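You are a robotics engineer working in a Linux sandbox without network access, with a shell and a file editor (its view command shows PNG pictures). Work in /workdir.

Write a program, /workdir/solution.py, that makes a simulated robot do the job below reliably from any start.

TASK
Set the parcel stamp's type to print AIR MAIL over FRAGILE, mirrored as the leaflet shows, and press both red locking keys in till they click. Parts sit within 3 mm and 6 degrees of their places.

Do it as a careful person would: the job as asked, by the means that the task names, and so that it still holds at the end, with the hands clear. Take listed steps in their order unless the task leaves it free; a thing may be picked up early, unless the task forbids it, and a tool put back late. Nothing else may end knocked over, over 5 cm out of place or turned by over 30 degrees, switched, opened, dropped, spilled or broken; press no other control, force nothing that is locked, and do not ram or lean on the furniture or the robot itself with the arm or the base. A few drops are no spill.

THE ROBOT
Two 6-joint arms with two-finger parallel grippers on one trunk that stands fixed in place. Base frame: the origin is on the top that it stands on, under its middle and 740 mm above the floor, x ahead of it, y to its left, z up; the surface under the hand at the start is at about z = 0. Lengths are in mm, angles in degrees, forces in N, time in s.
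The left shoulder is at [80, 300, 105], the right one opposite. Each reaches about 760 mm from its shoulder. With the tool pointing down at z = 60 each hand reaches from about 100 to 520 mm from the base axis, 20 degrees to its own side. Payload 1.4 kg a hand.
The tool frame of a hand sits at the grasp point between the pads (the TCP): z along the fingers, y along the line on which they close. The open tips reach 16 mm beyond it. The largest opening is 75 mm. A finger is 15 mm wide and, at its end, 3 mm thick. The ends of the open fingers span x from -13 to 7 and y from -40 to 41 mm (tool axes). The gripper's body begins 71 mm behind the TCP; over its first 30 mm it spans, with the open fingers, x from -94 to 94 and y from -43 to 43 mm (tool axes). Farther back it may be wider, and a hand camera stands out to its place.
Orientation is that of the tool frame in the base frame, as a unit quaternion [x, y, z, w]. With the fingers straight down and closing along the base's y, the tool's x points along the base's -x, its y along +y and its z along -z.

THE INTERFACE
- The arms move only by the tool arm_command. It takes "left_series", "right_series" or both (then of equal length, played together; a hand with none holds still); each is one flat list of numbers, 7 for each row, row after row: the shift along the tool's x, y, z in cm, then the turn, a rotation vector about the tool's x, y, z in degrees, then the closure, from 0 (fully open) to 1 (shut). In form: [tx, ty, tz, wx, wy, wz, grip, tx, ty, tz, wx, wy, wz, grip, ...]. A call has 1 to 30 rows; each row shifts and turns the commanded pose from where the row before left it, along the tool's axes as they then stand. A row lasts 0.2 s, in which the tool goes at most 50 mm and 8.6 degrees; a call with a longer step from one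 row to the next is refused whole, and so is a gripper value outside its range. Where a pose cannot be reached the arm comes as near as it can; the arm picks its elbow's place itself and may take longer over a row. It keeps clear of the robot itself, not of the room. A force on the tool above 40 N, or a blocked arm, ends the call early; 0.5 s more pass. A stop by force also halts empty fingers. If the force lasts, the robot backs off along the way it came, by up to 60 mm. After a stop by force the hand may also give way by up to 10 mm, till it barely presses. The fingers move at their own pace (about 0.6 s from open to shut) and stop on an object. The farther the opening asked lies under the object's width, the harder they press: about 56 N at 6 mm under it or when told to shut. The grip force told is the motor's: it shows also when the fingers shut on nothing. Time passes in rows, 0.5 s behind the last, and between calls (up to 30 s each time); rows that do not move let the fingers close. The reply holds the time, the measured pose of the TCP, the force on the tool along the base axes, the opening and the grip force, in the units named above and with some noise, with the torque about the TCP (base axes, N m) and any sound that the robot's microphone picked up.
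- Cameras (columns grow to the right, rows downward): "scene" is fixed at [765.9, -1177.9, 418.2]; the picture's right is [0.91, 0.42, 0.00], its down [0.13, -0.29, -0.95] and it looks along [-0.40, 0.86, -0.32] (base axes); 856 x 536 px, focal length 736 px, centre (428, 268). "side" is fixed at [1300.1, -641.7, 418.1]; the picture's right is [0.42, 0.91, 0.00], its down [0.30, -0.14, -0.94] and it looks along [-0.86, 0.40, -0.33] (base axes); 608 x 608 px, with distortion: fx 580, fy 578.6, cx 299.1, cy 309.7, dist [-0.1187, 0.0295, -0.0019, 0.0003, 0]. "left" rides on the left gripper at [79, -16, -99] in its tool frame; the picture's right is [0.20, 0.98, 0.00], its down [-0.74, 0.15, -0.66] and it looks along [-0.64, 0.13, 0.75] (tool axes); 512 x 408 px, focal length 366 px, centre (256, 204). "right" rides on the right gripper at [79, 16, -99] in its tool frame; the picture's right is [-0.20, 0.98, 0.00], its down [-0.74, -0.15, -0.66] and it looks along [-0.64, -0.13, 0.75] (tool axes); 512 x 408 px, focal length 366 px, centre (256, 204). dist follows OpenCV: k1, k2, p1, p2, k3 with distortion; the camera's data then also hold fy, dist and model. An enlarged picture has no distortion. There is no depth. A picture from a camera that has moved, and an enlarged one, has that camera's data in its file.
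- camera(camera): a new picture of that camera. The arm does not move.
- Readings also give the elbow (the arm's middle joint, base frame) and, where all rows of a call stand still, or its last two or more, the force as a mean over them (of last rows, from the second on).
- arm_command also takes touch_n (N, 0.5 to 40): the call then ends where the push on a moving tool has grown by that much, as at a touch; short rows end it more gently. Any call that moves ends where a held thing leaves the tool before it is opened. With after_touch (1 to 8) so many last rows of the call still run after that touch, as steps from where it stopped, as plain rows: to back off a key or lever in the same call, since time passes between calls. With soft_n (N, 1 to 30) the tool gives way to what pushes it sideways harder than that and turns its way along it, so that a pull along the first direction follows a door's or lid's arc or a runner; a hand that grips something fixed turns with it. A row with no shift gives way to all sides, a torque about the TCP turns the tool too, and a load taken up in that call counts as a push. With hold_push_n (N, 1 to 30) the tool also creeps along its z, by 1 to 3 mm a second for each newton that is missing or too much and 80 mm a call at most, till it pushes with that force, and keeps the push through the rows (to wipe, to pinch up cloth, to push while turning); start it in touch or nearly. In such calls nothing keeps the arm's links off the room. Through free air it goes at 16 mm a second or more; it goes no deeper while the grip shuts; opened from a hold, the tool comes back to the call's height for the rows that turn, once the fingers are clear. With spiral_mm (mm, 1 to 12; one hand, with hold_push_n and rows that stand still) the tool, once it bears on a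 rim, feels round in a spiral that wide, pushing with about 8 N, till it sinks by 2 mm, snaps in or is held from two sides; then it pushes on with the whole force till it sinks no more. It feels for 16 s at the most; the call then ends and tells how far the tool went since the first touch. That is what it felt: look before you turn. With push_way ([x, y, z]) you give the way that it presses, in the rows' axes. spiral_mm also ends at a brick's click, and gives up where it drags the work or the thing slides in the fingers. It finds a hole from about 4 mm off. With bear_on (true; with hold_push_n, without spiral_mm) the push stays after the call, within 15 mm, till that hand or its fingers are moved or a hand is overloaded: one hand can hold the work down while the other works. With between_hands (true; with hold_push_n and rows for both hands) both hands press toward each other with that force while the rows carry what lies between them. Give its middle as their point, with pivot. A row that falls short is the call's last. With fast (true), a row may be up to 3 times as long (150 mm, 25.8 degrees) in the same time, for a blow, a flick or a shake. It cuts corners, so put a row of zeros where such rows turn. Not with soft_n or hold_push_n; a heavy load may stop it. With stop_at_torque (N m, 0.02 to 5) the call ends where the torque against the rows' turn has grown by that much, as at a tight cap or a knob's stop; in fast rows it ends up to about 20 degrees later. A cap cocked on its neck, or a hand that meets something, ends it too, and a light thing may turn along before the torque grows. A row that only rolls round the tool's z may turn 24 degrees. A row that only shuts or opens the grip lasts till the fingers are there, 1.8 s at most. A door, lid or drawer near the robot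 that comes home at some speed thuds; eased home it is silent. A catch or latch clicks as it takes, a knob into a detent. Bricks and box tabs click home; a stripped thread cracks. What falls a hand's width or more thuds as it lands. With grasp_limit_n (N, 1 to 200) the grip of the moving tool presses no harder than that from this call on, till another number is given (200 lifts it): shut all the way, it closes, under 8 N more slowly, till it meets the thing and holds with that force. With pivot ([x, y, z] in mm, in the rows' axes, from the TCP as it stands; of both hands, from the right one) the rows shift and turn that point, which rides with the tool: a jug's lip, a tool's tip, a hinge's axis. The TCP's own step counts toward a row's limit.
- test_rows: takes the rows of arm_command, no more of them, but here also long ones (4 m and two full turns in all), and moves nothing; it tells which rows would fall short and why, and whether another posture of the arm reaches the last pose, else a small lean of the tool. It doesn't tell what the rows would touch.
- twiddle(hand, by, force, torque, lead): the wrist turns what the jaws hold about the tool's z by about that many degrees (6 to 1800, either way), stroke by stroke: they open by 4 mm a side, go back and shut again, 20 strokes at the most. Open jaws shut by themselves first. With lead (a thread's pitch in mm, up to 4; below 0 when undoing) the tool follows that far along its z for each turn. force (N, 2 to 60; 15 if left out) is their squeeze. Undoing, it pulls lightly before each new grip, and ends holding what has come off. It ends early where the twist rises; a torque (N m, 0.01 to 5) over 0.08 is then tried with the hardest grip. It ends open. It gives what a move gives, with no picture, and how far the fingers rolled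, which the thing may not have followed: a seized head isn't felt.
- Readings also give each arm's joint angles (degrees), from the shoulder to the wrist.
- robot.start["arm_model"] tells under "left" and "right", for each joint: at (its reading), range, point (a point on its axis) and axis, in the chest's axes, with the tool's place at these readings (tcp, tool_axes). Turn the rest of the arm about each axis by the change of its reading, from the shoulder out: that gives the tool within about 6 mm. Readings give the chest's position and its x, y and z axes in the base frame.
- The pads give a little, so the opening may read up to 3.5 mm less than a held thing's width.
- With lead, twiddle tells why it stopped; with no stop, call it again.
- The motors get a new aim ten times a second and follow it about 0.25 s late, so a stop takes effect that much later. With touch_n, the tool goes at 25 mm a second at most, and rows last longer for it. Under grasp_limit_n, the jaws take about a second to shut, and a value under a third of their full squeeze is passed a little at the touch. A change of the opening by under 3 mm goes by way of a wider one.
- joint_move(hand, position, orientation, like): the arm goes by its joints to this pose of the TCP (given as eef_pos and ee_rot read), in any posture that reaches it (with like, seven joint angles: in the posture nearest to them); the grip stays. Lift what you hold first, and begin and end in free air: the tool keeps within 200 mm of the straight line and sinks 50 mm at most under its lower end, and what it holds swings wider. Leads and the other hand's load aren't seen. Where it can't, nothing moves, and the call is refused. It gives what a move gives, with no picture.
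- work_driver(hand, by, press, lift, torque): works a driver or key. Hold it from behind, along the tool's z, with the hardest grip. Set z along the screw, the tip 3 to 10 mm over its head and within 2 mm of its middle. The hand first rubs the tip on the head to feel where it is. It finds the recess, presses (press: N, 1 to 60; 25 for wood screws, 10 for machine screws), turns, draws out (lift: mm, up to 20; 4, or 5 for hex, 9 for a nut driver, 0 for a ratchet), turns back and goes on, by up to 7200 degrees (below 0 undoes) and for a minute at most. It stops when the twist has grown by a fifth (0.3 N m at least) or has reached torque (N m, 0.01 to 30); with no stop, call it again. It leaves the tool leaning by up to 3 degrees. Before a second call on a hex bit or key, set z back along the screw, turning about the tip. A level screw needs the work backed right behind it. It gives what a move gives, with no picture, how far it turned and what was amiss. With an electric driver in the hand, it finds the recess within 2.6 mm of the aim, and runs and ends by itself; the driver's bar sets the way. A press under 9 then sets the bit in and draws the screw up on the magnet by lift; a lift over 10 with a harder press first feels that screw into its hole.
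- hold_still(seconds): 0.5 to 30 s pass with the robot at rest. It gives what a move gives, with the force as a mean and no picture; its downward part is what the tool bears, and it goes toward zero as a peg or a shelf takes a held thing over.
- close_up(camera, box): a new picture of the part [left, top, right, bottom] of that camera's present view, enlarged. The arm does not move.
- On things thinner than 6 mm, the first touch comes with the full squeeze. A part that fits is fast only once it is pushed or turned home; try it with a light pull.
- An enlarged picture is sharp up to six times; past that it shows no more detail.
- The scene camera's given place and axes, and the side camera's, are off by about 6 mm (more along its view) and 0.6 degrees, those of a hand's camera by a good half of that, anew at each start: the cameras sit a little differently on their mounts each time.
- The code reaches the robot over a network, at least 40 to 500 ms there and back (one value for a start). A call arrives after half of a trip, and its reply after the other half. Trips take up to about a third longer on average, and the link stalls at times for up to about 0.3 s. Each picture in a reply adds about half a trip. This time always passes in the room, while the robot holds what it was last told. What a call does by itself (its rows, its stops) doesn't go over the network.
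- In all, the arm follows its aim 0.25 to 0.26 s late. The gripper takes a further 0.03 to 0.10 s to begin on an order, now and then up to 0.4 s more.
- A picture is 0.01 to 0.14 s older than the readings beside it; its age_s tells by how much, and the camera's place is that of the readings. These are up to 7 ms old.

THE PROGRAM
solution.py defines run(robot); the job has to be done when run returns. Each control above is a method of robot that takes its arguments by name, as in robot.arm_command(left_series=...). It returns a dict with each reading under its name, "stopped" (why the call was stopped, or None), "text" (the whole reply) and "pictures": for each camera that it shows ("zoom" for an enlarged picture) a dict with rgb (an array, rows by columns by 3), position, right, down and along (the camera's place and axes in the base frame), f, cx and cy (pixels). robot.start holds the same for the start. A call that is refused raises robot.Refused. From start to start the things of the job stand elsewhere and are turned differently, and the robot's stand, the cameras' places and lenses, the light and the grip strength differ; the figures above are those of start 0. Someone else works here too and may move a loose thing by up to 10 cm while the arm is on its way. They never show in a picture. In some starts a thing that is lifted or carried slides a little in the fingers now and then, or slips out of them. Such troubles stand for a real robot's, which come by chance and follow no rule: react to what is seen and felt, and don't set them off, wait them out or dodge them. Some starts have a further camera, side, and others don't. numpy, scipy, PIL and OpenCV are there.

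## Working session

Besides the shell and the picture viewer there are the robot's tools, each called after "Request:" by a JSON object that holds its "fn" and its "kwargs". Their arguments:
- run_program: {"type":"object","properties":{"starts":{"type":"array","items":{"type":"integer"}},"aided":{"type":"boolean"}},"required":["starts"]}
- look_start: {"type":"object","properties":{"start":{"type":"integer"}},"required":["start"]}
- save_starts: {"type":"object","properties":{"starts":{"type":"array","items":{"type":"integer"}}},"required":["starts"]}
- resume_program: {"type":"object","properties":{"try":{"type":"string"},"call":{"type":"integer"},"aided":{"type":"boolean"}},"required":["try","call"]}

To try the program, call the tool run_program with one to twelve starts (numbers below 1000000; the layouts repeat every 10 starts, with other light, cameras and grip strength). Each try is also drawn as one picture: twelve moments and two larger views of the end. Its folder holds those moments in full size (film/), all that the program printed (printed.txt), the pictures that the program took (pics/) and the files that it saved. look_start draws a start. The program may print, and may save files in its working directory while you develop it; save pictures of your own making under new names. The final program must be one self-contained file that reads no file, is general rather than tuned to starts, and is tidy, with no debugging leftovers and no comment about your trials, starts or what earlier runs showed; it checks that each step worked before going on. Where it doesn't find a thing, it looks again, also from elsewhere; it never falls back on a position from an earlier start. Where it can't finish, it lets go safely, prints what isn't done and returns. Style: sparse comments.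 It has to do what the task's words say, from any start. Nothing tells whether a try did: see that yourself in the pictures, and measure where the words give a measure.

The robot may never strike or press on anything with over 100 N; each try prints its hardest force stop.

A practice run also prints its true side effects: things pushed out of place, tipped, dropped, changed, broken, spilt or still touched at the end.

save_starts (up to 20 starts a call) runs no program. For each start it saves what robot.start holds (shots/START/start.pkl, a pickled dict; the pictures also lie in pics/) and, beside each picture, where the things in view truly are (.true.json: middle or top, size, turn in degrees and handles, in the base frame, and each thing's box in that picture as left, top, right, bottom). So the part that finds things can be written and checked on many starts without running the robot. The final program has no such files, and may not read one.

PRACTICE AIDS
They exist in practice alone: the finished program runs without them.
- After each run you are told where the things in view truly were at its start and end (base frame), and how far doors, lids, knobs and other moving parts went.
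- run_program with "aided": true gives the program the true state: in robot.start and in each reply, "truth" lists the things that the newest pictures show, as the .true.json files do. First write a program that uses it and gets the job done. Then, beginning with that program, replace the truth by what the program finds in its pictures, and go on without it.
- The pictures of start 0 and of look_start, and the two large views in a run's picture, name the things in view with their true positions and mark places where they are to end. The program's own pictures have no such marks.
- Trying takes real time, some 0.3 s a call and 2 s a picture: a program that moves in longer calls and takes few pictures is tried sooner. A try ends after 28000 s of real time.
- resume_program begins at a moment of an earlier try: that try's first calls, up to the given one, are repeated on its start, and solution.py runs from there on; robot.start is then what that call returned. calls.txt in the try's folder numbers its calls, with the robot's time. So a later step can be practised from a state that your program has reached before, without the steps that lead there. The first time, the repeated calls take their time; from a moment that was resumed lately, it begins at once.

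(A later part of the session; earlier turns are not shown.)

```bash
cd /workdir; ls; ls src dev runs; wc -l src/*.py
```

```text
dev
pics
runs
shots
solution.py
src
start0
v
dev:
armfit.py
build.py
ck.py
core0.py
dbg.py
e10.py
e11.py
e12.py
e13.py
e14.py
e15.py
e16.py
e17.py
e18.py
e19.py
e2.py
e20.py
e21.py
e22.py
e3.py
e4.py
e5.py
e6.py
e7.py
e8.py
e9.py
ed.py
faces.pkl
fing.py
fing2.py
foot.pkl
kin0.py
layouts.pkl
lib.py
mock.py
mont.py
ov.py
pics.py
set1.pkl
src_bak1
src_bak2
src_bak3
src_bak4
t1.py
t_blk.py
t_cal.py
t_cal2.py
t_cal3.py
t_dims.py
t_drag.py
t_e.py
t_far.py
t_far2.py
t_far3.py
t_far4.py
t_far5.py
t_far6.py
t_far7.py
t_far8.py
t_font.py
t_foot.py
t_foot2.py
t_foot3.py
t_hold.py
t_ins.py
t_ins2.py
t_key.py
t_key2.py
t_key3.py
t_key4.py
t_key5.py
t_lay.py
t_m.py
t_map.py
t_meas.py
t_meas2.py
t_meas3.py
t_meas4.py
t_plan.py
t_probe.py
t_reach.py
t_read.py
t_rr.py
t_set.py
t_set2.py
t_set3.py
t_shape.py
t_tmp.py
t_wd.py
t_z.py
util.py
vis0.py
vis1.py
vis2.py
watch.py

runs:
002_start5
003_start9
004_start0
005_start0
006_start0
006_start5
007_start0
008_start0
009_start0
010_start10
010_start11
010_start12
010_start13
010_start14
010_start15
010_start16
010_start17
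010_start18
010_start19
011_start10
011_start11
011_start12
011_start13
011_start14
011_start15
011_start16
011_start17
011_start18
011_start19
012_start22
012_start25
012_start29
013_start22
014_start5
015_start0
016_start0
017_start0
018_start0
019_start0
020_start0
021_start0
022_start0
023_start0
023_start9
024_start0
025_start0
026_start0
027_start9
028_start15
029_start15
030_start15
031_start39
032_start34
033_start34
034_start34
035_start34

src:
p1_geom.py
p2_kin.py
p3_view.py
p4_stamp.py
p5_parts.py
p6_room.py
p7_arm.py
p8_scene.py
p91_hand.py
p92_set.py
p93_run.py
    72 src/p1_geom.py
    61 src/p2_kin.py
   173 src/p3_view.py
   193 src/p4_stamp.py
   283 src/p5_parts.py
    85 src/p6_room.py
   134 src/p7_arm.py
   385 src/p8_scene.py
   394 src/p91_hand.py
   214 src/p92_set.py
   151 src/p93_run.py
  2145 total
```

```bash
cd /workdir; cat src/p1_geom.py src/p2_kin.py src/p3_view.py src/p6_room.py
```

```text
"""Sets a parcel stamp's type to AIR MAIL over FRAGILE and locks both rows, with the right arm."""
import contextlib
import copy
import itertools
import math

import cv2
import numpy as np
from scipy.optimize import least_squares
from scipy.spatial.transform import Rotation

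norm = np.linalg.norm


# ---------------------------------------------------------------- geometry

def rot(vector):
    return cv2.Rodrigues(np.radians(np.asarray(vector, float)))[0]


def rotvec(R):
    return np.degrees(Rotation.from_matrix(R[:3, :3]).as_rotvec())


def rx(a):
    c, s = math.cos(math.radians(a)), math.sin(math.radians(a))
    return np.array([[1, 0, 0], [0, c, -s], [0, s, c]])


def ry(a):
    c, s = math.cos(math.radians(a)), math.sin(math.radians(a))
    return np.array([[c, 0, s], [0, 1, 0], [-s, 0, c]])


def rz(a):
    c, s = math.cos(math.radians(a)), math.sin(math.radians(a))
    return np.array([[c, -s, 0], [s, c, 0], [0, 0, 1]])


def pose(R=np.eye(3), p=(0, 0, 0)):
    T = np.eye(4)
    T[:3, :3], T[:3, 3] = R, p
    return T


def shift(x=0, y=0, z=0):
    return pose(p=(x, y, z))


def inv(T):
    return pose(T[:3, :3].T, -T[:3, :3].T @ T[:3, 3])


def apply(T, points):
    return np.asarray(points, float) @ T[:3, :3].T + T[:3, 3]


def gap(A, B):
    """Distance and angle between two poses."""
    return norm(A[:3, 3] - B[:3, 3]), norm(rotvec(A[:3, :3].T @ B[:3, :3]))


def heading(v):
    return math.degrees(math.atan2(v[1], v[0]))


def wrap(angle, period=360):
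    return (angle + period / 2) % period - period / 2


def corners(lo, hi):
    return np.array(list(itertools.product(*zip(lo, hi))), float)


# ---------------------------------------------------------------- the right arm's build

BASE = np.array([60., -300, 105])
LOW = np.array([-148., -88, 26, -88, 2, -118])  # the elbow is straight at 13.8, and unsteady near that
HIGH = np.array([173., 118, 175, 88, 178, 118])
DOWN = np.diag([-1., 1, -1])
UPPER_ARM, FOREARM, WRIST_DROP = 264, np.array([245., 0, 60]), 74
WRIST_TO_TCP = np.array([44, 0, 166.3])
FULL_OPENING = 75


def chain(q):
    """The tool's pose, and a point on each joint's axis with that axis."""
    yaw = rz(q[0])
    shoulder = BASE + 20 * yaw[:, 0]
    elbow = shoulder + yaw @ ry(q[1])[:, 2] * UPPER_ARM
    knuckle = elbow + yaw @ ry(q[1] + q[2] - 90) @ FOREARM
    pitch = yaw @ ry(q[1] + q[2] + q[3] - 180)
    wrist = knuckle - WRIST_DROP * pitch[:, 2]
    R = pitch @ rx(90 - q[4]) @ rz(-q[5]) @ DOWN
    points = np.array([BASE, shoulder, elbow, knuckle, wrist, wrist])
    axes = np.array([yaw[:, 2], yaw[:, 1], yaw[:, 1], yaw[:, 1], -pitch[:, 0], R[:, 2]])
    return pose(R, wrist + R @ WRIST_TO_TCP), points, axes


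def fk(q):
    return chain(q)[0]


def ik(T):
    """Joint angles for a pose; one out of reach gives angles out of range."""
    wrist = T[:3, 3] - T[:3, :3] @ WRIST_TO_TCP - BASE
    q0 = heading(wrist)
    R = rz(-q0) @ T[:3, :3] @ DOWN
    pitch = math.atan2(R[0, 2], R[2, 2])
    r = math.hypot(*wrist[:2]) - 20 + WRIST_DROP * math.sin(pitch)
    z = wrist[2] + WRIST_DROP * math.cos(pitch)

    def angle(a, b, opposite):
        return math.degrees(math.acos(min(1, max(-1, (a * a + b * b - opposite ** 2) / (2 * a * b)))))

    span, forearm = math.hypot(r, z), math.hypot(*FOREARM)
    q1 = heading((z, r)) - angle(UPPER_ARM, span, forearm)
    q2 = 180 - angle(UPPER_ARM, forearm, span) + heading(FOREARM[::2])
    lean = math.degrees(math.asin(min(1, max(-1, R[1, 2]))))
    return np.array([q0, q1, q2, math.degrees(pitch) + 180 - q1 - q2, 90 + lean, -heading((R[1, 1], R[1, 0]))])


def polar(azimuth, radius, height, tilt=0, roll=0):
    """A tool pose about the arm's base; a positive tilt points the fingers outward."""
    turn = rz(azimuth)
    return pose(turn @ ry(-tilt) @ DOWN @ rz(roll), turn[:, 0] * radius + (*BASE[:2], height))


def finger_hulls(opening):
    tip = [(7, 0, 16), (7, 3, 16), (-4, 0, 16), (-4, 3, 16), (7, 0, -15), (7, 9, -15), (-33, 0, -15), (-33, 4, -15)]
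    root = [(7, 0, -15), (7, 9, -15), (-33, 0, -15), (7, 0, -60), (7, 24, -45), (7, 27, -60),
            (-52, 0, -35), (-52, 12, -35), (-94, 0, -51), (-94, 25, -60)]
    return [(np.array(hull) + (0, opening / 2, 0)) * (1, side, 1) for hull in (tip, root) for side in (-1, 1)]


# ---------------------------------------------------------------- pictures and edge fitting

def camera_pose(picture):
    return pose(np.column_stack([picture[k] for k in ("right", "down", "along")]), picture["position"])


def sample(image, uv):
    flat = uv.reshape(-1, 2).astype(np.float32)
    grid = np.vstack([flat, np.zeros((1024 - len(flat) % 1024, 2), np.float32)]).reshape(-1, 1024, 2)
    values = cv2.remap(image, grid, None, cv2.INTER_LINEAR).reshape(-1, *image.shape[2:])
    return values[:len(flat)].reshape(uv.shape[:-1] + image.shape[2:])


class View:
    """A picture of the hand's camera; T is the camera's pose and `free` marks what nothing known hides."""

    def __init__(self, picture, opening):
        self.f, self.c = picture["f"], np.array([picture["cx"], picture["cy"]]) - .5
        self.told = self.T = camera_pose(picture)
        self.opening = opening
        self.log = np.log(cv2.GaussianBlur(picture["rgb"].astype(np.float32), (0, 0), .8) + 10)
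        self.free = np.ones(self.log.shape[:2], np.uint8)
        self.screen = None  # boxes that may stand before what is fitted

    @property
    def eye(self):
        return self.T[:3, 3]

    def project(self, points):
        d = (points - self.eye) @ self.T[:3, :3]
        return self.c + self.f * d[..., :2] / np.maximum(d[..., 2:], 1)

    def on_level(self, uv, z):
        uv = (np.asarray(uv, float) - self.c) / self.f
        ray = np.concatenate([uv, np.ones_like(uv[..., :1])], -1) @ self.T[:3, :3].T
        return self.eye + ray * (z - self.eye[2]) / np.minimum(ray[..., 2:], -1e-3)

    def scale(self, point):
        """Pixels per mm at a point."""
        return self.f / max(1, (point - self.eye) @ self.T[:3, 2])

    def outline(self, points, grow=0):
        """The mask of the convex hull of some points, grown by so many pixels."""
        mask = np.zeros_like(self.free)
        depth = (points - self.eye) @ self.T[:3, 2] - 10
        ahead, behind = points[depth > 0], points[depth <= 0]
        if len(ahead):
            share = (depth[depth > 0, None] / (depth[depth > 0, None] - depth[depth <= 0]))[..., None]
            cut = (ahead[:, None] + share * (behind - ahead[:, None])).reshape(-1, 3)
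            hull = cv2.convexHull(self.project(np.vstack([ahead, cut])).round().astype(np.int32))
            cv2.fillPoly(mask, [hull], 1)
            if grow >= 1:
                cv2.polylines(mask, [hull], True, 1, int(2 * grow))
        return mask

    def hide(self, points, grow=0):
        self.free = self.free & (1 - self.outline(points, grow))

    def sees(self, points):
        return sample(self.free.astype(np.float32), self.project(points)) > .99

    def tint(self, white):
        """Redness, yellowness and brightness of each pixel, against the table's."""
        r, g, b = np.moveaxis(self.log - white, -1, 0)
        return r - g, g - b, g


def dots(edges, step):
    """Points along edges (start, end, way to the darker side if known), with their directions and dark sides."""
    span = edges[:, 1] - edges[:, 0]
    counts = np.maximum(1, np.round(norm(span, axis=1) / step)).astype(int)
    index = np.repeat(np.arange(len(edges)), counts)
    share = np.concatenate([(np.arange(n) + .5) / n for n in counts])
    along = span / norm(span, axis=1, keepdims=True)
    return edges[index, 0] + share[:, None] * span[index], along[index], edges[index, 2]


def edge_normals(view, points, along, dark):
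    uv = view.project(points)
    tangent = view.project(points + along) - uv
    normal = tangent[..., ::-1] * (1, -1) / (norm(tangent, axis=-1, keepdims=True) + 1e-9)
    return uv, normal, np.sign(((view.project(points + dark) - uv) * normal).sum(-1))


class EdgeMap:
    """How well a picture supports edges of given directions, within `slack` pixels."""

    def __init__(self, view, channel, slack, faint=.025):
        self.view = view
        gx, gy = (cv2.GaussianBlur(cv2.Sobel(channel, cv2.CV_32F, i, 1 - i) / 8, (0, 0), .7) for i in (1, 0))
        size = np.sqrt(gx ** 2 + gy ** 2 + faint ** 2)
        gx, gy = gx / size * view.free, gy / size * view.free
        kernel = np.ones((int(slack) | 1,) * 2, np.uint8)
        maps = [np.maximum(math.cos(a) * gx + math.sin(a) * gy, 0) ** 8 for a in np.arange(24) * math.pi / 12]
        self.maps = np.array([cv2.GaussianBlur(cv2.dilate(m, kernel), (0, 0), slack / 2) for m in maps])

    def support(self, points, along, dark):
        uv, normal, sign = edge_normals(self.view, points, along, dark)
        way = np.round(np.arctan2(normal[..., 1], normal[..., 0]) * 12 / math.pi).astype(int) % 24
        last = np.array(self.view.free.shape[::-1]) - 1
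        x, y = np.moveaxis(np.clip(uv.round(), 0, last).astype(int), -1, 0)
        seen = (self.view.free[y, x] > 0) & (x > 0) & (y > 0) & (x < last[0]) & (y < last[1])
        strength = np.maximum(self.maps[way, y, x] * (sign <= 0), self.maps[(way + 12) % 24, y, x] * (sign >= 0))
        return strength * seen, seen


def find_edges(view, points, along, dark, reach, colour=None):
    """For each model point: the nearest good edge across it, its normal, its weight, and whether it is in sight.

    With a colour map, an edge that has a dark side is one where that colour ends, whatever the brightness does."""
    uv, normal, sign = edge_normals(view, points, along, dark)
    steps = np.arange(-math.ceil(reach) - 1, math.ceil(reach) + 1.1, .5)
    tangent = normal[:, ::-1] * (-1, 1)
    strip = (uv[:, None, None] + steps[:, None, None] * normal[:, None, None]
             + np.linspace(-3, 3, 5)[:, None] * tangent[:, None, None])
    profile = sample(view.log, strip).mean(2)
    seen = sample(view.free.astype(np.float32), strip).min(2) > .99
    change = profile[:, 2:] - profile[:, :-2]
    rise = change.sum(2)
    if colour is not None:
        rise = np.gradient(sample(colour, strip).mean(2), axis=1)[:, 1:-1] + .01 * sign[:, None]
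        change[sign != 0] = 2.5 * (change - change.mean(2, keepdims=True))[sign != 0]
    size = norm(change, axis=2) * (seen[:, 2:] & seen[:, :-2])
    left, mid, right, steps = size[:, :-2], size[:, 1:-1], size[:, 2:], steps[2:-2]
    peak = (mid >= left) & (mid > right) & (left * right > 0) & (rise[:, 1:-1] * sign[:, None] <= 0)
    best = (peak * mid / (mid + .1) * np.exp(-(steps / reach) ** 2)).argmax(1)
    left, mid, right, peak = (a[np.arange(len(best)), best] for a in (left, mid, right, peak))
    offset = steps[best] + peak * .25 * (right - left) / np.maximum(2 * mid - left - right, 1e-6)
    seen = seen[:, seen.shape[1] // 2]
    if view.screen:
        seen = seen & ~view.screen.screens(view.eye, points)
    return uv + offset[:, None] * normal, normal, seen * peak * mid ** 2 / (mid ** 2 + .035 ** 2), seen


class Fit:
    """Moves a model's pose T until its edges lie on a picture's. `doubt` is how far T may be off (mm, degrees)."""

    def __init__(self, view, T, model, reaches, step, doubt, axes=np.eye(3), near=1., colour=None):
        self.view, prior = view, T
        frame = np.kron(np.eye(2), axes)
        stiffness = frame @ np.diag(1 / np.square(doubt)) @ frame.T
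        for reach in reaches:
            local, along, dark = dots(model(apply(inv(T), view.eye)), step)
            found, normal, weight, seen = find_edges(
                view, apply(T, local), along @ T[:3, :3].T, dark @ T[:3, :3].T, reach, colour)
            for _ in range(3):
                points = apply(T, local)
                uv = view.project(points)
                miss = ((found - uv) * normal).sum(1)
                slope = np.stack([((view.project(points + e) - uv) * normal).sum(1) for e in np.eye(3) / 100], 1) * 100
                J = np.hstack([slope, np.radians(np.cross(points - T[:3, 3], slope))])
                trust = weight / (near ** 2 * (1 + (miss / (.3 * reach + .2)) ** 2) ** 2)
                self.information = J.T @ (J * trust[:, None])
                move = np.linalg.solve(self.information + stiffness, J.T @ (trust * miss) + stiffness @ twist(T, prior))
                T = pose(rot(move[3:]) @ T[:3, :3], T[:3, 3] + move[:3])
        self.T, self.along, self.seen, self.local = T, along, seen, local
        self.hits = weight * (abs(miss) < near)

    def quality(self, which=True):
        return (self.hits * which).sum() / max(1, (self.seen & which).sum())


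def twist(A, B):
    return np.r_[B[:3, 3] - A[:3, 3], rotvec(B[:3, :3] @ A[:3, :3].T)]


def table_colour(views):
    """The commonest colour that is not wood."""
    pixels = np.vstack([view.log[view.free > 0][::23] for view in views])
    redness = pixels[:, 0] - pixels[:, 2]
    return np.median(pixels[redness < np.percentile(redness, 20) + .25], 0)


# ---------------------------------------------------------------- keeping clear of things

def hand_balls(opening):
    """Balls (x, y, z, radius) in the tool's frame that stand for the hand."""
    balls = []
    for z in (16, 12, 8, 4, 0, -5, -10, -16, -23, -30, -37, -44, -51):
        back = np.interp(z, (-51, -46, -35, 16), (-94, -70, -52, -4))
        thick = np.interp(z, (-45, -15, 0, 16), (25, 10, 6, 3))
        for x in np.linspace(back, 7, 4 if z > -10 else 6):
            balls += [(x, side * (opening / 2 + out), z, 0) for side in (-1, 1) for out in (0, thick)]
    wide = max(43, opening / 2 + 28)
    balls += [(x, y, -72, 12) for x in np.linspace(-85, -2, 6) for y in np.linspace(9 - wide, wide - 9, 6)]
    balls += [(-44, 0, z, 31) for z in (-100, -125)] + [(86, 17, -109, 19)]
    balls += [(x, x / 5, -112, 9) for x in (0, 15, 30, 45, 60)]
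    return np.array(balls, float)


def arm_balls(points, axes):
    elbow, knuckle, wrist = points[2:5]
    balls = [(*(elbow + t * (knuckle - elbow)), 48) for t in np.linspace(0, 1, 7)]
    return np.array(balls + [(*(wrist - d * axes[4]), 38) for d in (-10, 20, 50)])


class Boxes:
    """Things in the way, each as (pose, low corner, high corner)."""

    def __init__(self, boxes, floor=0.):
        self.boxes, self.floor = boxes, floor
        frames = np.array([inv(T @ pose(p=np.add(lo, hi) / 2)) for T, lo, hi in boxes])
        self.turns, self.shifts = frames[:, :3, :3].transpose(0, 2, 1), frames[:, None, :3, 3]
        self.halves = np.array([np.subtract(hi, lo) / 2 for _, lo, hi in boxes])[:, None]

    def distance(self, points):
        beyond = abs(points @ self.turns + self.shifts) - self.halves
        return (norm(np.maximum(beyond, 0), axis=2) + np.minimum(beyond.max(2), 0)).min(0)

    def screens(self, eye, points):
        """Which of the points are hidden from the eye."""
        start = eye[None] @ self.turns + self.shifts
        way = points @ self.turns + self.shifts - start + 1e-9
        a, b = (-self.halves - start) / way, (self.halves - start) / way
        enter, leave = np.minimum(a, b).max(2), np.maximum(a, b).min(2)
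        return ((enter < leave) & (enter < 1) & (leave > 0)).any(0)

    def clearance(self, q, balls):
        """The room left at these joint angles, in mm; the bulky parts must keep 4 mm more than the fingertips."""
        T, points, axes = chain(q)
        hand = np.c_[apply(T, balls[:, :3]), balls[:, 3] + np.interp(balls[:, 2], (-50, -10), (4, 0))]
        every = np.vstack([hand, arm_balls(points, axes)])
        upper_arm = points[1] + np.outer(np.linspace(0, 1, 9), points[2] - points[1])
        own = (norm(hand[:, None, :3] - upper_arm, axis=2).min(1) - hand[:, 3]).min() - 35
        return min(own, (np.minimum(self.distance(every[:, :3]), every[:, 2] - self.floor) - every[:, 3]).min())


def robot_boxes():
    boxes = [(shift(), (-51, -51, 0), (51, 51, 55)), (pose(ry(-13)), (-32, -32, 0), (32, 32, 480)),
             (shift(60, 300), (-70, -110, 60), (70, 280, 450))]
    for side in (-300, 300):
        boxes += [(shift(60, side), (-36, -100, 0), (36, 100, 20)), (shift(60, side), (-38, -38, 0), (38, 38, 75))]
    return boxes


def leaflet_boxes(T, half=LEAFLET_HALF):
    return [(T @ pose(rx(LEAFLET_LEAN)), (-half - 3, -2, -8), (half + 3, LEAFLET_HEIGHT + 5, 3)),
            (T, (-.75 * half, 65, 0), (.75 * half, 200, 110))]


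def joint_steps(a, b, mm=40, degrees=7.5):
    """Joint angles from a to b, so close together that the tool can go from each to the next in one row."""
    count = max(1, math.ceil(abs(b - a).max() / degrees))
    while True:
        steps = np.linspace(a, b, count + 1)
        poses = [fk(q) for q in steps]
        worst = (np.array([gap(A, B) for A, B in zip(poses, poses[1:])]) / (mm, degrees)).max()
        if worst <= 1:
            return list(steps[1:])
        count = math.ceil(count * worst)


def line_steps(A, B, mm=40, degrees=7.5):
    distance, angle = gap(A, B)
    move, count = twist(A, B), max(1, math.ceil(max(distance / mm, angle / degrees) - 1e-6))
    return [pose(rot(move[3:] * t) @ A[:3, :3], A[:3, 3] + move[:3] * t) for t in np.arange(1, count + 1) / count]
```

```bash
cd /workdir; cat src/p7_arm.py src/p8_scene.py
```

```text
# ---------------------------------------------------------------- moving and looking

class Setback(Exception):
    """A step went wrong; the job may go on after a new look."""


def closure_for(opening):
    return min(1, max(0, 1 - opening / FULL_OPENING))


def series(path, closure):
    steps = [inv(A) @ B for A, B in zip(path, path[1:])]
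    return [float(x) for step in steps for x in (*(step[:3, 3] / 10), *rotvec(step), closure)]


class Arm:
    """The right arm. All poses are true ones, as far as the calibration knows."""

    def __init__(self, robot):
        self.robot, self.clicks = robot, 0
        self.note(robot.start)
        self.calibration = Calibration(inv(self.told) @ camera_pose(robot.start["pictures"]["right"]))
        self.aim, self.closure, self.open_view = self.told, 0., None

    def note(self, reply):
        self.told = pose(Rotation.from_quat(reply["right_ee_rot"]).as_matrix(), reply["right_eef_pos"])
        self.opening, self.force = reply["right_opening"], np.array(reply["right_wrist_force"])
        self.clicks += any(sound in reply.get("text", "").lower() for sound in ("click", "snap"))

    @property
    def T(self):
        return self.calibration.true(self.told)

    @property
    def goal(self):
        return self.calibration.true(self.aim)

    def slack(self, T):
        """Degrees left to the nearest joint limit at a pose."""
        q = ik(T)
        told = q - self.calibration.offsets
        return min((told - LOW).min(), (HIGH - told).min(), q[2] - LOW[2])

    def aims(self, poses):
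        return [fk(ik(T) - self.calibration.offsets) for T in poses]

    def allows(self, poses, opening):
        """Whether the robot would go through these poses; it keeps a wide berth from its own body."""
        path = [self.aim] + self.aims(poses[::-math.ceil(len(poses) / 30)][::-1])
        return "fall short" not in self.robot.test_rows(right_series=series(path, closure_for(opening)))["text"]

    def play(self, poses, **options):
        """Runs through the poses, one to a row; gives the reason if the robot stopped early."""
        aims = self.aims(poses)
        aims = [step for A, B in zip([self.aim] + aims, aims) for step in line_steps(A, B, 49, 8.5)]
        for first in range(0, len(aims), 30):
            path = [self.aim] + aims[first:first + 30]
            reply = self.robot.arm_command(right_series=series(path, self.closure), **options)
            self.note(reply)
            stopped = reply["stopped"] or ("out of reach" if "out of reach" in reply["text"] else None)
            self.aim = self.told if stopped else path[-1]
            if stopped:
                return stopped
        return None

    def line(self, T, mm=40, **options):
        return self.play(line_steps(self.goal, T, mm) + [T], **options)

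    def nudge(self, T, **options):
        """Moves by what is missing to a pose, which makes up for the joints' friction and sag."""
        return self.line(T @ inv(self.T) @ self.goal, **options)

    def settle(self, T, within=.5, tries=3, mm=40):
        """Nudges till the pose is reached, or till something holds the hand back."""
        before = math.inf
        for _ in range(tries):
            miss = max(gap(self.T, T))
            if miss < within or miss > max(2.5, .8 * before) or self.nudge(T, mm=mm):
                break
            before = miss

    def wait(self, seconds):
        self.note(self.robot.hold_still(seconds=seconds))

    def steady(self):
        """Waits while the arm may still swing; a stretched one does so for long."""
        if ik(self.T)[2] < 55:
            self.wait(2)

    def set_jaws(self, opening):
        """The opening for the rows to come."""
        self.closure = closure_for(opening)

    def jaws(self, opening):
        self.set_jaws(opening)
        self.play([self.goal] * 2)

    def park_left(self):
        start = self.robot.start
        T = pose(Rotation.from_quat(start["left_ee_rot"]).as_matrix(), np.add(start["left_eef_pos"], (0, -600, 0)))
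        path = [T] + line_steps(T, polar(0, 170, 150, -5)) + [polar(a, 170, 150, -5) for a in range(8, 89, 8)]
        self.robot.arm_command(left_series=series(path, 0))

    def look(self, box=None):
        reply = self.robot.camera(camera="right") if box is None else self.robot.close_up(camera="right", box=box)
        view = self.locate(View(reply["pictures"]["right" if box is None else "zoom"], self.opening))
        if box is None and self.opening > 70:
            self.open_view = view
        return view

    def locate(self, view):
        view.T = self.calibration.camera(view)
        view.hand = view.T @ inv(self.calibration.mount)
        view.free = np.ones_like(view.free)
        margin = view.f / 366 * (3 if self.calibration.x.any() else 14)
        for hull in finger_hulls(view.opening) + [corners((-94, -43, -84), (7, 43, -64))]:
            view.hide(apply(view.hand, hull), margin)
        return view

    def imagine(self, T):
        """The frame of the wide picture that the open hand would take at a pose."""
        view = copy.copy(self.open_view)
        view.T = T @ self.calibration.mount
        return view

    def zoom(self, point, span):
        """An enlarged picture, `span` mm high, around a point."""
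        view = self.imagine(self.T)
        size = np.array(view.free.shape[::-1])
        half = size * min(.5, max(1 / 12, span * view.scale(point) / size[1] / 2))
        middle = np.clip(view.project(point) + .5, half, size - half)
        return self.look([float(x) for x in np.clip(np.r_[middle - half, middle + half], 0, np.tile(size, 2))])


# ---------------------------------------------------------------- what stands where

GAZE = np.array([-.39, -.08, .917])  # a line of sight, in the tool's axes, that passes well clear of the fingers
TRAY_TOP, CELL = 9, 12


class Scene:
    """Finds the stamp, the leaflet and the loose parts, and takes the arm safely among them."""

    def __init__(self, arm):
        self.arm = arm
        self.stamp = self.white = self.held = self.focus = None
        self.leaflet, self.parts, self.trays = [], [], []
        self.stamp_in_doubt = False
        self.rows = [[] for _ in CHANNELS]  # the parts that are set, in the stamp's frame
        self.rng = np.random.default_rng(0)
        self.cells = np.moveaxis(np.mgrid[0:860:CELL, -1090:490:CELL, 0:1], 0, -1)[:, :, 0].astype(float)
        self.green = np.zeros(self.cells.shape[:2])
        self.spots = self.cells[::2, ::2].reshape(-1, 3) + (0, 0, 12)
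        self.spots = self.spots[norm(self.spots - BASE, axis=1) < 790]
        self.unseen = np.ones(len(self.spots), bool)

    def fixtures(self):
        stamp = [] if self.stamp is None else [(self.stamp, *box) for box in STAMP_BOXES]
        return robot_boxes() + stamp + self.leaflet + [part.box() for part in self.set_parts()]

    def set_parts(self):
        return [part.at(self.stamp @ part.T) for row in self.rows for part in row]

    def obstacles(self, but=None):
        """All but one part; the table is taken to be as high as it seems under that one."""
        floor = 0 if but is None else np.clip(but.bottom - self.level_at(but.place), -6, 6)
        trays = [(shift(z=floor) @ T, lo, hi) for T, lo, hi in self.trays]
        return Boxes(self.fixtures() + trays + [part.box() for part in self.parts if part is not but], floor)

    def route(self, goal, opening, beyond=()):
        """Poses that lead to a pose through free air, or None. The robot must also allow those beyond it."""
        boxes, balls = self.obstacles(), hand_balls(max(self.arm.opening, opening))
        if self.held is not None:
            balls = np.vstack([balls, (*self.held.T[:3, 3], 17)])
        ends = ik(self.arm.goal), ik(goal)

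        def room(q):
            return np.array([boxes.clearance(q, balls), (apply(fk(q), balls[:, :3])[:, 2] - balls[:, 3]).min() - 20])

        tight = [(room(q) - 1.5, fk(q)[:3, 3]) for q in ends]

        def free(a, b):
            for q in joint_steps(a, b, 15, 5):
                if (room(q) < np.min([least + norm(fk(q)[:3, 3] - end) / 5 for least, end in tight], 0).clip(max=22)).any():
                    return False
            return True

        def exits(q):
            T = fk(q)
            azimuth, radius = q[0], norm(T[:2, 3] - BASE[:2])
            raised = [shift(z=max(30, height - T[2, 3])) @ T for height in (90, 150)] + [T @ shift(z=-80)]
            stations = (min(radius, 420), 200, 25), (min(radius, 280), 170, 5), (310, 190, 22)
            first = [ik(U) for U in raised if self.arm.slack(U) > 1]
            second = [ik(U) for U in (polar(azimuth, *station, q[5]) for station in stations) if self.arm.slack(U) > 1]
            return [[q]] + [[q, a] for a in first + second] + [[q, a, b] for a in first for b in second]

        ways = [a + b[::-1] for a in exits(ends[0]) for b in exits(ends[1])]
        ways.sort(key=lambda way: abs(np.diff(way, axis=0)).max(1).sum() + 10 * len(way))
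        known, refusals = {}, 0
        for way in ways:
            legs = {(a.tobytes(), b.tobytes()): (a, b) for a, b in zip(way, way[1:])}
            if all(known.get(name, True) for name in legs) and all(
                    known[name] if name in known else known.setdefault(name, free(*leg)) for name, leg in legs.items()):
                poses = [fk(q) for leg in legs.values() for q in joint_steps(*leg)]
                if self.arm.allows(poses + list(beyond), opening):
                    return poses
                refusals += 1
                if refusals == (2 if beyond else 6):
                    break
        return None

    def travel(self, goal, opening=None, way=None):
        way = way or self.route(goal, self.arm.opening if opening is None else opening)
        if way is None:
            raise Setback("no free way")
        if opening is not None:
            self.arm.set_jaws(opening)
        stopped = self.arm.play(way + [goal])
        if not stopped and (np.array(gap(self.arm.T, goal)) > (6, 2.5)).any():
            self.arm.aim = self.arm.told  # from here on, the aim makes up for the sag
            stopped = self.arm.line(goal)
        if stopped:
            raise Setback(stopped)

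    def reaches(self, goal):
        """Goes to a pose if a way leads there."""
        way = self.route(goal, FULL_OPENING)
        if way:
            self.travel(goal, FULL_OPENING, way)
        return bool(way)

    def facing(self, target, R, distance):
        """The tool's pose, turned as R, in which the camera has a point in good sight."""
        return pose(R, target - R @ (self.arm.calibration.mount[:3, 3] + distance * GAZE))

    def roomy(self, T, boxes, room=25):
        return self.arm.slack(T) > 2.5 and boxes.clearance(ik(T), hand_balls(FULL_OPENING)) > room

    def find_stamp(self):
        """A first fit of the stamp, as the uncalibrated arm sees it."""
        views = []
        for azimuth, radius in ((10, 270), (10, 170), (40, 230), (-25, 230), (70, 230), (-55, 230)):
            if not self.reaches(polar(azimuth, radius, *((190, 12) if radius > 200 else (150, 0)))):
                continue
            views.append(self.arm.look())
            self.white = table_colour(views)
            patch = wood_patch(views[-1], self.white)
            if len(patch) < 1500:
                continue
            target = np.median(views[-1].on_level(patch, STAMP_TOP), 0)
            for tilt, roll in ((8, 0), (16, -35), (16, 35), (24, 0)):
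                T = self.facing(target, polar(heading(target - BASE), 0, 0, tilt, roll)[:3, :3], 215 + 2 * tilt)
                if norm(T[:2, 3] - BASE[:2]) > 370 or not self.roomy(T, self.obstacles()) or not self.reaches(T):
                    continue
                view = self.arm.look()
                patch = wood_patch(view, self.white)
                if len(patch) < 1500:
                    break
                target, turn = np.median(view.on_level(patch, STAMP_TOP), 0), grain_heading(view, patch)
                fit = search_stamp(view, [pose(rz(turn + 90 * k), target) for k in range(4)], 42)
                if fully_seen(fit) and stamp_merit(fit) > 1.1 * stamp_merit(search_stamp(view, [fit.T @ pose(rz(180))], 0)):
                    return fit
        raise Setback("the stamp is not in sight")

    def calibrate(self):
        arm, fits, views = self.arm, [self.find_stamp()], []
        self.stamp, _ = arm.calibration.solve(fits)
        behind = pose(rz(heading(self.stamp[:3, 3] - BASE) - 90), (*self.stamp[:2, 3], 0))
        self.leaflet = leaflet_boxes(behind @ shift(y=110), 500)
        boxes, postures = self.obstacles(), []
        for _ in range(4000):
            R = rz(heading(self.stamp[:3, 3] - BASE)) @ rot(self.rng.uniform(-1, 1, 3) * (35, 35, 0)) @ DOWN
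            R = R @ rz(self.rng.uniform(-100, 100))
            T = self.facing(self.stamp[:3, 3], R, self.rng.uniform(215, 330))
            if (R @ GAZE)[2] < -.7 and T[2, 3] > 125 and self.roomy(T, boxes, 35):
                postures.append(ik(T))
            if len(postures) == 300:
                break
        used = [ik(arm.T)]
        while len(fits) < 14 and len(used) < min(24, len(postures)):
            spread = norm((np.array(postures)[:, None] - used) * (1, 1, 1, 1, 1, .35), axis=2).min(1)
            used.append(postures[spread.argmax()])
            if not self.reaches(fk(used[-1])):
                continue
            views.append(arm.look())
            fit = search_stamp(views[-1], [self.stamp], 30 if len(fits) < 5 else 12)
            if fully_seen(fit):
                fits.append(fit)
                self.stamp, _ = arm.calibration.solve(fits)
        if len(fits) < 6:
            raise Setback("the stamp cannot be measured")
        self.stamp, misfits = arm.calibration.solve(fits)
        fits = [fit for fit, misfit in zip(fits, misfits) if misfit < 2.5 * np.median(misfits)]
        self.stamp, _ = arm.calibration.solve(fits, finger_tips(views))
        return views

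    def find_leaflet(self, views):
        for azimuth in (20, 50, -10, 80):
            if self.reaches(polar(azimuth, min(300, norm(self.stamp[:2, 3] - BASE[:2]) + 30), 260, 30)):
                views = views + [self.arm.look()]
        views = [self.arm.locate(view) for view in views]
        for view in views:
            for box in STAMP_BOXES:
                view.hide(apply(self.stamp, corners(*box)), 4)
        self.white = table_colour(views)
        T, share = search_leaflet(views[-4:], self.stamp)
        if share > .45:
            self.leaflet = leaflet_boxes(T)

    def in_sight(self, view, points, boxes):
        """Which points a view shows near enough, from a fair angle, and unhidden."""
        ray = points - view.eye
        slope = -ray[:, 2] / norm(ray, axis=1)
        good = (norm(ray, axis=1) < 560) & (slope > .45) & (slope < .94) & (ray @ view.T[:3, 2] > 50)
        for offset in ((14, 0, 0), (-14, 0, 0), (0, 14, 0), (0, -14, 0)):
            if good.any():
                good[good] = view.sees(points[good] + view.T[:3, :3] @ offset)
        good[good] = ~boxes.screens(view.eye, points[good])
        return good

    def note_trays(self, view, boxes):
        red, _, bright = view.tint(self.white)
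        points = self.cells.reshape(-1, 3) + (0, 0, TRAY_TOP - 2)
        seen = self.in_sight(view, points, boxes)
        green = sample(((red < -.06) & (bright < -.25)).astype(np.float32), view.project(points[seen]))
        self.green.reshape(-1)[seen] += 2 * green - .7
        mask = cv2.morphologyEx((self.green > 0).astype(np.uint8), cv2.MORPH_CLOSE, np.ones((3, 3)))
        count, labels = cv2.connectedComponents(mask)
        self.trays = []
        for cells in (self.cells[labels == i] for i in range(1, count)):
            (x, y), size, turn = cv2.minAreaRect(cells[:, :2].astype(np.float32))
            if len(cells) > 12 and max(size) < 420:
                half = np.array(size) / 2 + CELL / 3
                self.trays.append((pose(rz(turn), (x, y, 0)), (*-half, 0), (*half, TRAY_TOP - 1)))

    def on_stamp(self, point):
        return point[2] > STAMP_TOP / 2 and (abs(apply(inv(self.stamp), point)[:2]) < np.add(STAMP_HALF, 14)).all()

    def level_at(self, point):
        if self.on_stamp(point):
            return STAMP_TOP - CHANNEL_DEPTH / 2
        return TRAY_TOP if self.trays and Boxes(self.trays).distance(np.array([(*point[:2], 4)]))[0] < -3.9 else 0

    def close_up(self, point, but=None):
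        """An enlarged picture of a point, with what is known to stand before it masked."""
        near = self.arm.zoom(point, 75)
        around = point + corners((-8, -8, -5), (8, 8, 8))
        red, yellow, _ = near.tint(self.white)
        wood = ((red > .17) & (red > .6 * yellow) & (red < abs(yellow) + .3)).astype(np.uint8)
        for T, lo, hi in self.obstacles(but).boxes:
            if not self.on_stamp(point) if T is self.stamp else norm(T[:3, 3] - point) > 15 and hi[2] > TRAY_TOP - 1:
                if Boxes([(T, lo, hi)]).screens(near.eye, around).any():
                    mask = near.outline(apply(T, corners(lo, hi)))
                    if T is self.stamp:
                        mask &= cv2.dilate(cv2.morphologyEx(wood, cv2.MORPH_OPEN, np.ones((3, 3))), np.ones((7, 7)))
                    near.free &= 1 - mask
        return near

    def read(self, view, point, level, is_key, expected=False):
        """The part near a point, or None. From afar its distance is told best by what it rests on."""
        part = read_part(view, self.white, point, level, is_key, expected)
        if part and norm(part.place - view.eye) > 230 and not self.on_stamp(part.place):
            ray = part.place - view.eye
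            part.T[:3, 3] += ray / ray[2] * (self.level_at(part.place) - part.bottom)
        return part

    def record(self, reading):
        """Enters a reading as the part known at that place, or as a new one."""
        alike = [part for part in self.parts if (part.kind == KEY) == (reading.kind == KEY)
                 and norm(part.place - reading.place) < (15 if part.kind != reading.kind or not part.kind else 18)]
        if not alike:
            self.parts.append(reading)
            return reading
        part = min(alike, key=lambda part: norm(part.place - reading.place))
        part.adopt(reading)
        return part

    def observe(self, view, on_stamp=False):
        """Brings the trays and the loose parts up to date with a wide picture: those on the table, or on the stamp."""
        boxes = Boxes(self.fixtures())
        self.note_trays(view, boxes)
        self.unseen &= ~self.in_sight(view, self.spots, boxes)
        for is_key, colour in enumerate(part_colours(view, self.white)):
            fresh = (colour > .5).astype(np.uint8) & view.free
            for part in [part for part in self.parts if (part.kind == KEY) == is_key]:
                scale = view.scale(part.place)
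                if (fresh & view.outline(part.corners(), 7 * scale)).sum() < 8 * scale ** 2:
                    if self.in_sight(view, part.place[None], self.obstacles(part))[0]:
                        self.lose(part)
            if on_stamp:
                fresh &= view.outline(apply(self.stamp, corners(np.r_[STAMP_HALF, 0], -np.r_[STAMP_HALF, 0])))
            tried = []
            for _ in range(14):
                for part in self.parts + self.set_parts():
                    fresh &= 1 - view.outline(part.corners(), 6 * view.scale(part.place))
                seeds = [seed for seed in self.seeds(view, fresh, boxes, on_stamp) if all(norm(seed - t) > 8 for t in tried)]
                if not seeds:
                    break
                tried.append(seeds[0])
                reading = self.read(self.close_up(seeds[0]), seeds[0], self.level_at(seeds[0]), is_key)
                if reading:
                    self.record(reading)

    def seeds(self, view, mask, boxes, on_stamp):
        """Where patches of a part's colour and size lie, nearest first."""
        _, _, stats, middles = cv2.connectedComponentsWithStats(cv2.morphologyEx(mask, cv2.MORPH_OPEN, np.ones((2, 2))))
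        found = []
        for (_, _, width, height, area), middle in zip(stats[1:], middles[1:]):
            seed = view.on_level(middle, self.level_at(view.on_level(middle, STAMP_TOP if on_stamp else 16)) + 10)
            scale, inside = view.scale(seed), (middle > 8).all() and (middle < np.array(mask.shape[::-1]) - 8).all()
            if (inside and area > 35 * scale ** 2 and max(width, height) < 85 * scale and norm(seed - view.eye) < 600
                    and norm(seed - BASE) < 830 and seed[0] > -10 and not boxes.screens(view.eye, seed[None])[0]):
                found.append(seed)
        return sorted(found, key=lambda seed: norm(seed - view.eye))

    def lose(self, part, reach=135):
        """Forgets a part, and that the table around it has been searched."""
        if part in self.parts:
            self.parts.remove(part)
        self.unseen |= norm((self.spots - part.place)[:, :2], axis=1) < reach
        self.focus = part.place

    def viewpoints(self, targets, nearest, farthest, count=160):
        """Safe poses, drawn at random, that have one of the targets in the picture."""
        boxes, found = self.obstacles(), []
        for _ in range(8 * count):
            target = targets[self.rng.integers(len(targets))]
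            R = polar(heading(target - BASE), 0, 0, *self.rng.uniform((-25, -110), (55, 110)))[:3, :3]
            R = rot(np.r_[target[:2] - BASE[:2], 0] / norm(target[:2] - BASE[:2]) * self.rng.uniform(-35, 35)) @ R
            T = self.facing(target, R, self.rng.uniform(nearest, farthest))
            if T[2, 3] > 70 and norm(T[:2, 3] - BASE[:2]) < 560 and ik(T)[2] > 45 and self.roomy(T, boxes):
                found.append(T)
                if len(found) == count:
                    break
        return found

    def visit(self, poses, worth):
        """Goes to the pose whose picture would be worth most; False if none is worth anything."""
        here = ik(self.arm.goal)
        rated = [(worth(self.arm.imagine(T)) / (1 + abs(ik(T) - here).max() / 300), T) for T in poses]
        return any(value > 0 and self.reaches(T) for value, T in sorted(rated, key=lambda r: -r[0])[:5])

    def search(self, least=0.):
        """Looks at more of the table, first near the stamp or the last loss; False if no view would add so many spots."""
        boxes = Boxes(self.fixtures())
        spots = self.spots[self.unseen & (boxes.distance(self.spots) > 6)]
        weights = np.exp(-(norm(spots - (self.stamp[:3, 3] if self.focus is None else self.focus), axis=1) / 400) ** 2)
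        if not len(spots):
            return False
        poses = self.viewpoints(self.rng.choice(spots, 200, p=weights / weights.sum()), 220, 480)
        if not self.visit(poses, lambda view: weights @ self.in_sight(view, spots, boxes) - least):
            return False
        self.observe(self.arm.look())
        return True

    def reread(self, part):
        """Measures a part anew; False if it is not there."""
        view = self.close_up(part.place, part)
        reading = self.read(view, part.place, max(0, part.bottom), part.kind == KEY, expected=True)
        if reading is None or norm(reading.place - part.place) > 25:
            return False
        if any(other is not part and norm(other.place - reading.place) < 10 for other in self.parts):
            return False
        part.adopt(reading)
        if part.kind in (KEY, BLANK) and norm(part.place - view.eye) < 230:
            part.T = find_foot(view, self.white, part)
        return True

    def inspect(self, part):
        """Looks for a block's letter on the faces not seen yet; False if no view shows more."""
        boxes, normals = self.obstacles(part), part.unseen_faces()
        part.looks += 1

        def worth(view):
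            way = (view.eye - part.place) / norm(view.eye - part.place)
            clear = way[2] > .35 and not boxes.screens(view.eye, part.place + corners((-7, -7, -4), (7, 7, 8))).any()
            return clear * (normals @ way - .42).clip(0, .25).sum()

        if part.looks > 4 or not (normals[:, 2] > -.5).any():
            return False
        if not self.visit(self.viewpoints([part.place], 190, 400, 300), worth):
            return False
        if not self.reread(part):
            self.lose(part)
        return True

    def review_stamp(self):
        """Looks at the whole stamp: where it stands, and what lies loose on it."""
        top = apply(self.stamp, list(itertools.product((-90, -30, 30, 90), (-45, 45), [16])))
        boxes = Boxes(robot_boxes() + self.leaflet)

        def worth(view):
            return self.in_sight(view, top, boxes).mean() ** 4 * (view.eye - top.mean(0))[2] / norm(view.eye - top.mean(0)) ** 1.5

        for nearest in (230, 300, 370):
            if not self.visit(self.viewpoints([self.stamp[:3, 3]], nearest, nearest + 70, 300), worth):
                continue
            view = self.arm.look()
            bare = self.without_parts(view)
            fit, patch = search_stamp(bare, [self.stamp], 6), wood_patch(view, self.white)
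            if fit.quality() < .6 and len(patch) > 1000:
                turn = wrap(grain_heading(view, patch) - heading(self.stamp[:, 0]), 90)
                guess = pose(rz(turn) @ self.stamp[:3, :3], np.median(view.on_level(patch, STAMP_TOP), 0))
                fit = search_stamp(view, [guess], 42)
            if fit.quality() >= .6:
                if gap(fit.T, self.stamp)[0] > 7:
                    self.stamp = pose(rz(heading(fit.T[:, 0])), (*fit.T[:2, 3], STAMP_TOP))
                self.observe(view, on_stamp=True)
                self.stamp_in_doubt = False
                return
        raise Setback("the stamp is not in sight")

    def without_parts(self, view):
        bare = copy.copy(view)
        for part in self.set_parts() + self.parts + ([self.held.at(view.hand @ self.held.T)] if self.held else []):
            bare.hide(part.corners(), 2 * view.scale(self.stamp[:3, 3]))
        return bare
```

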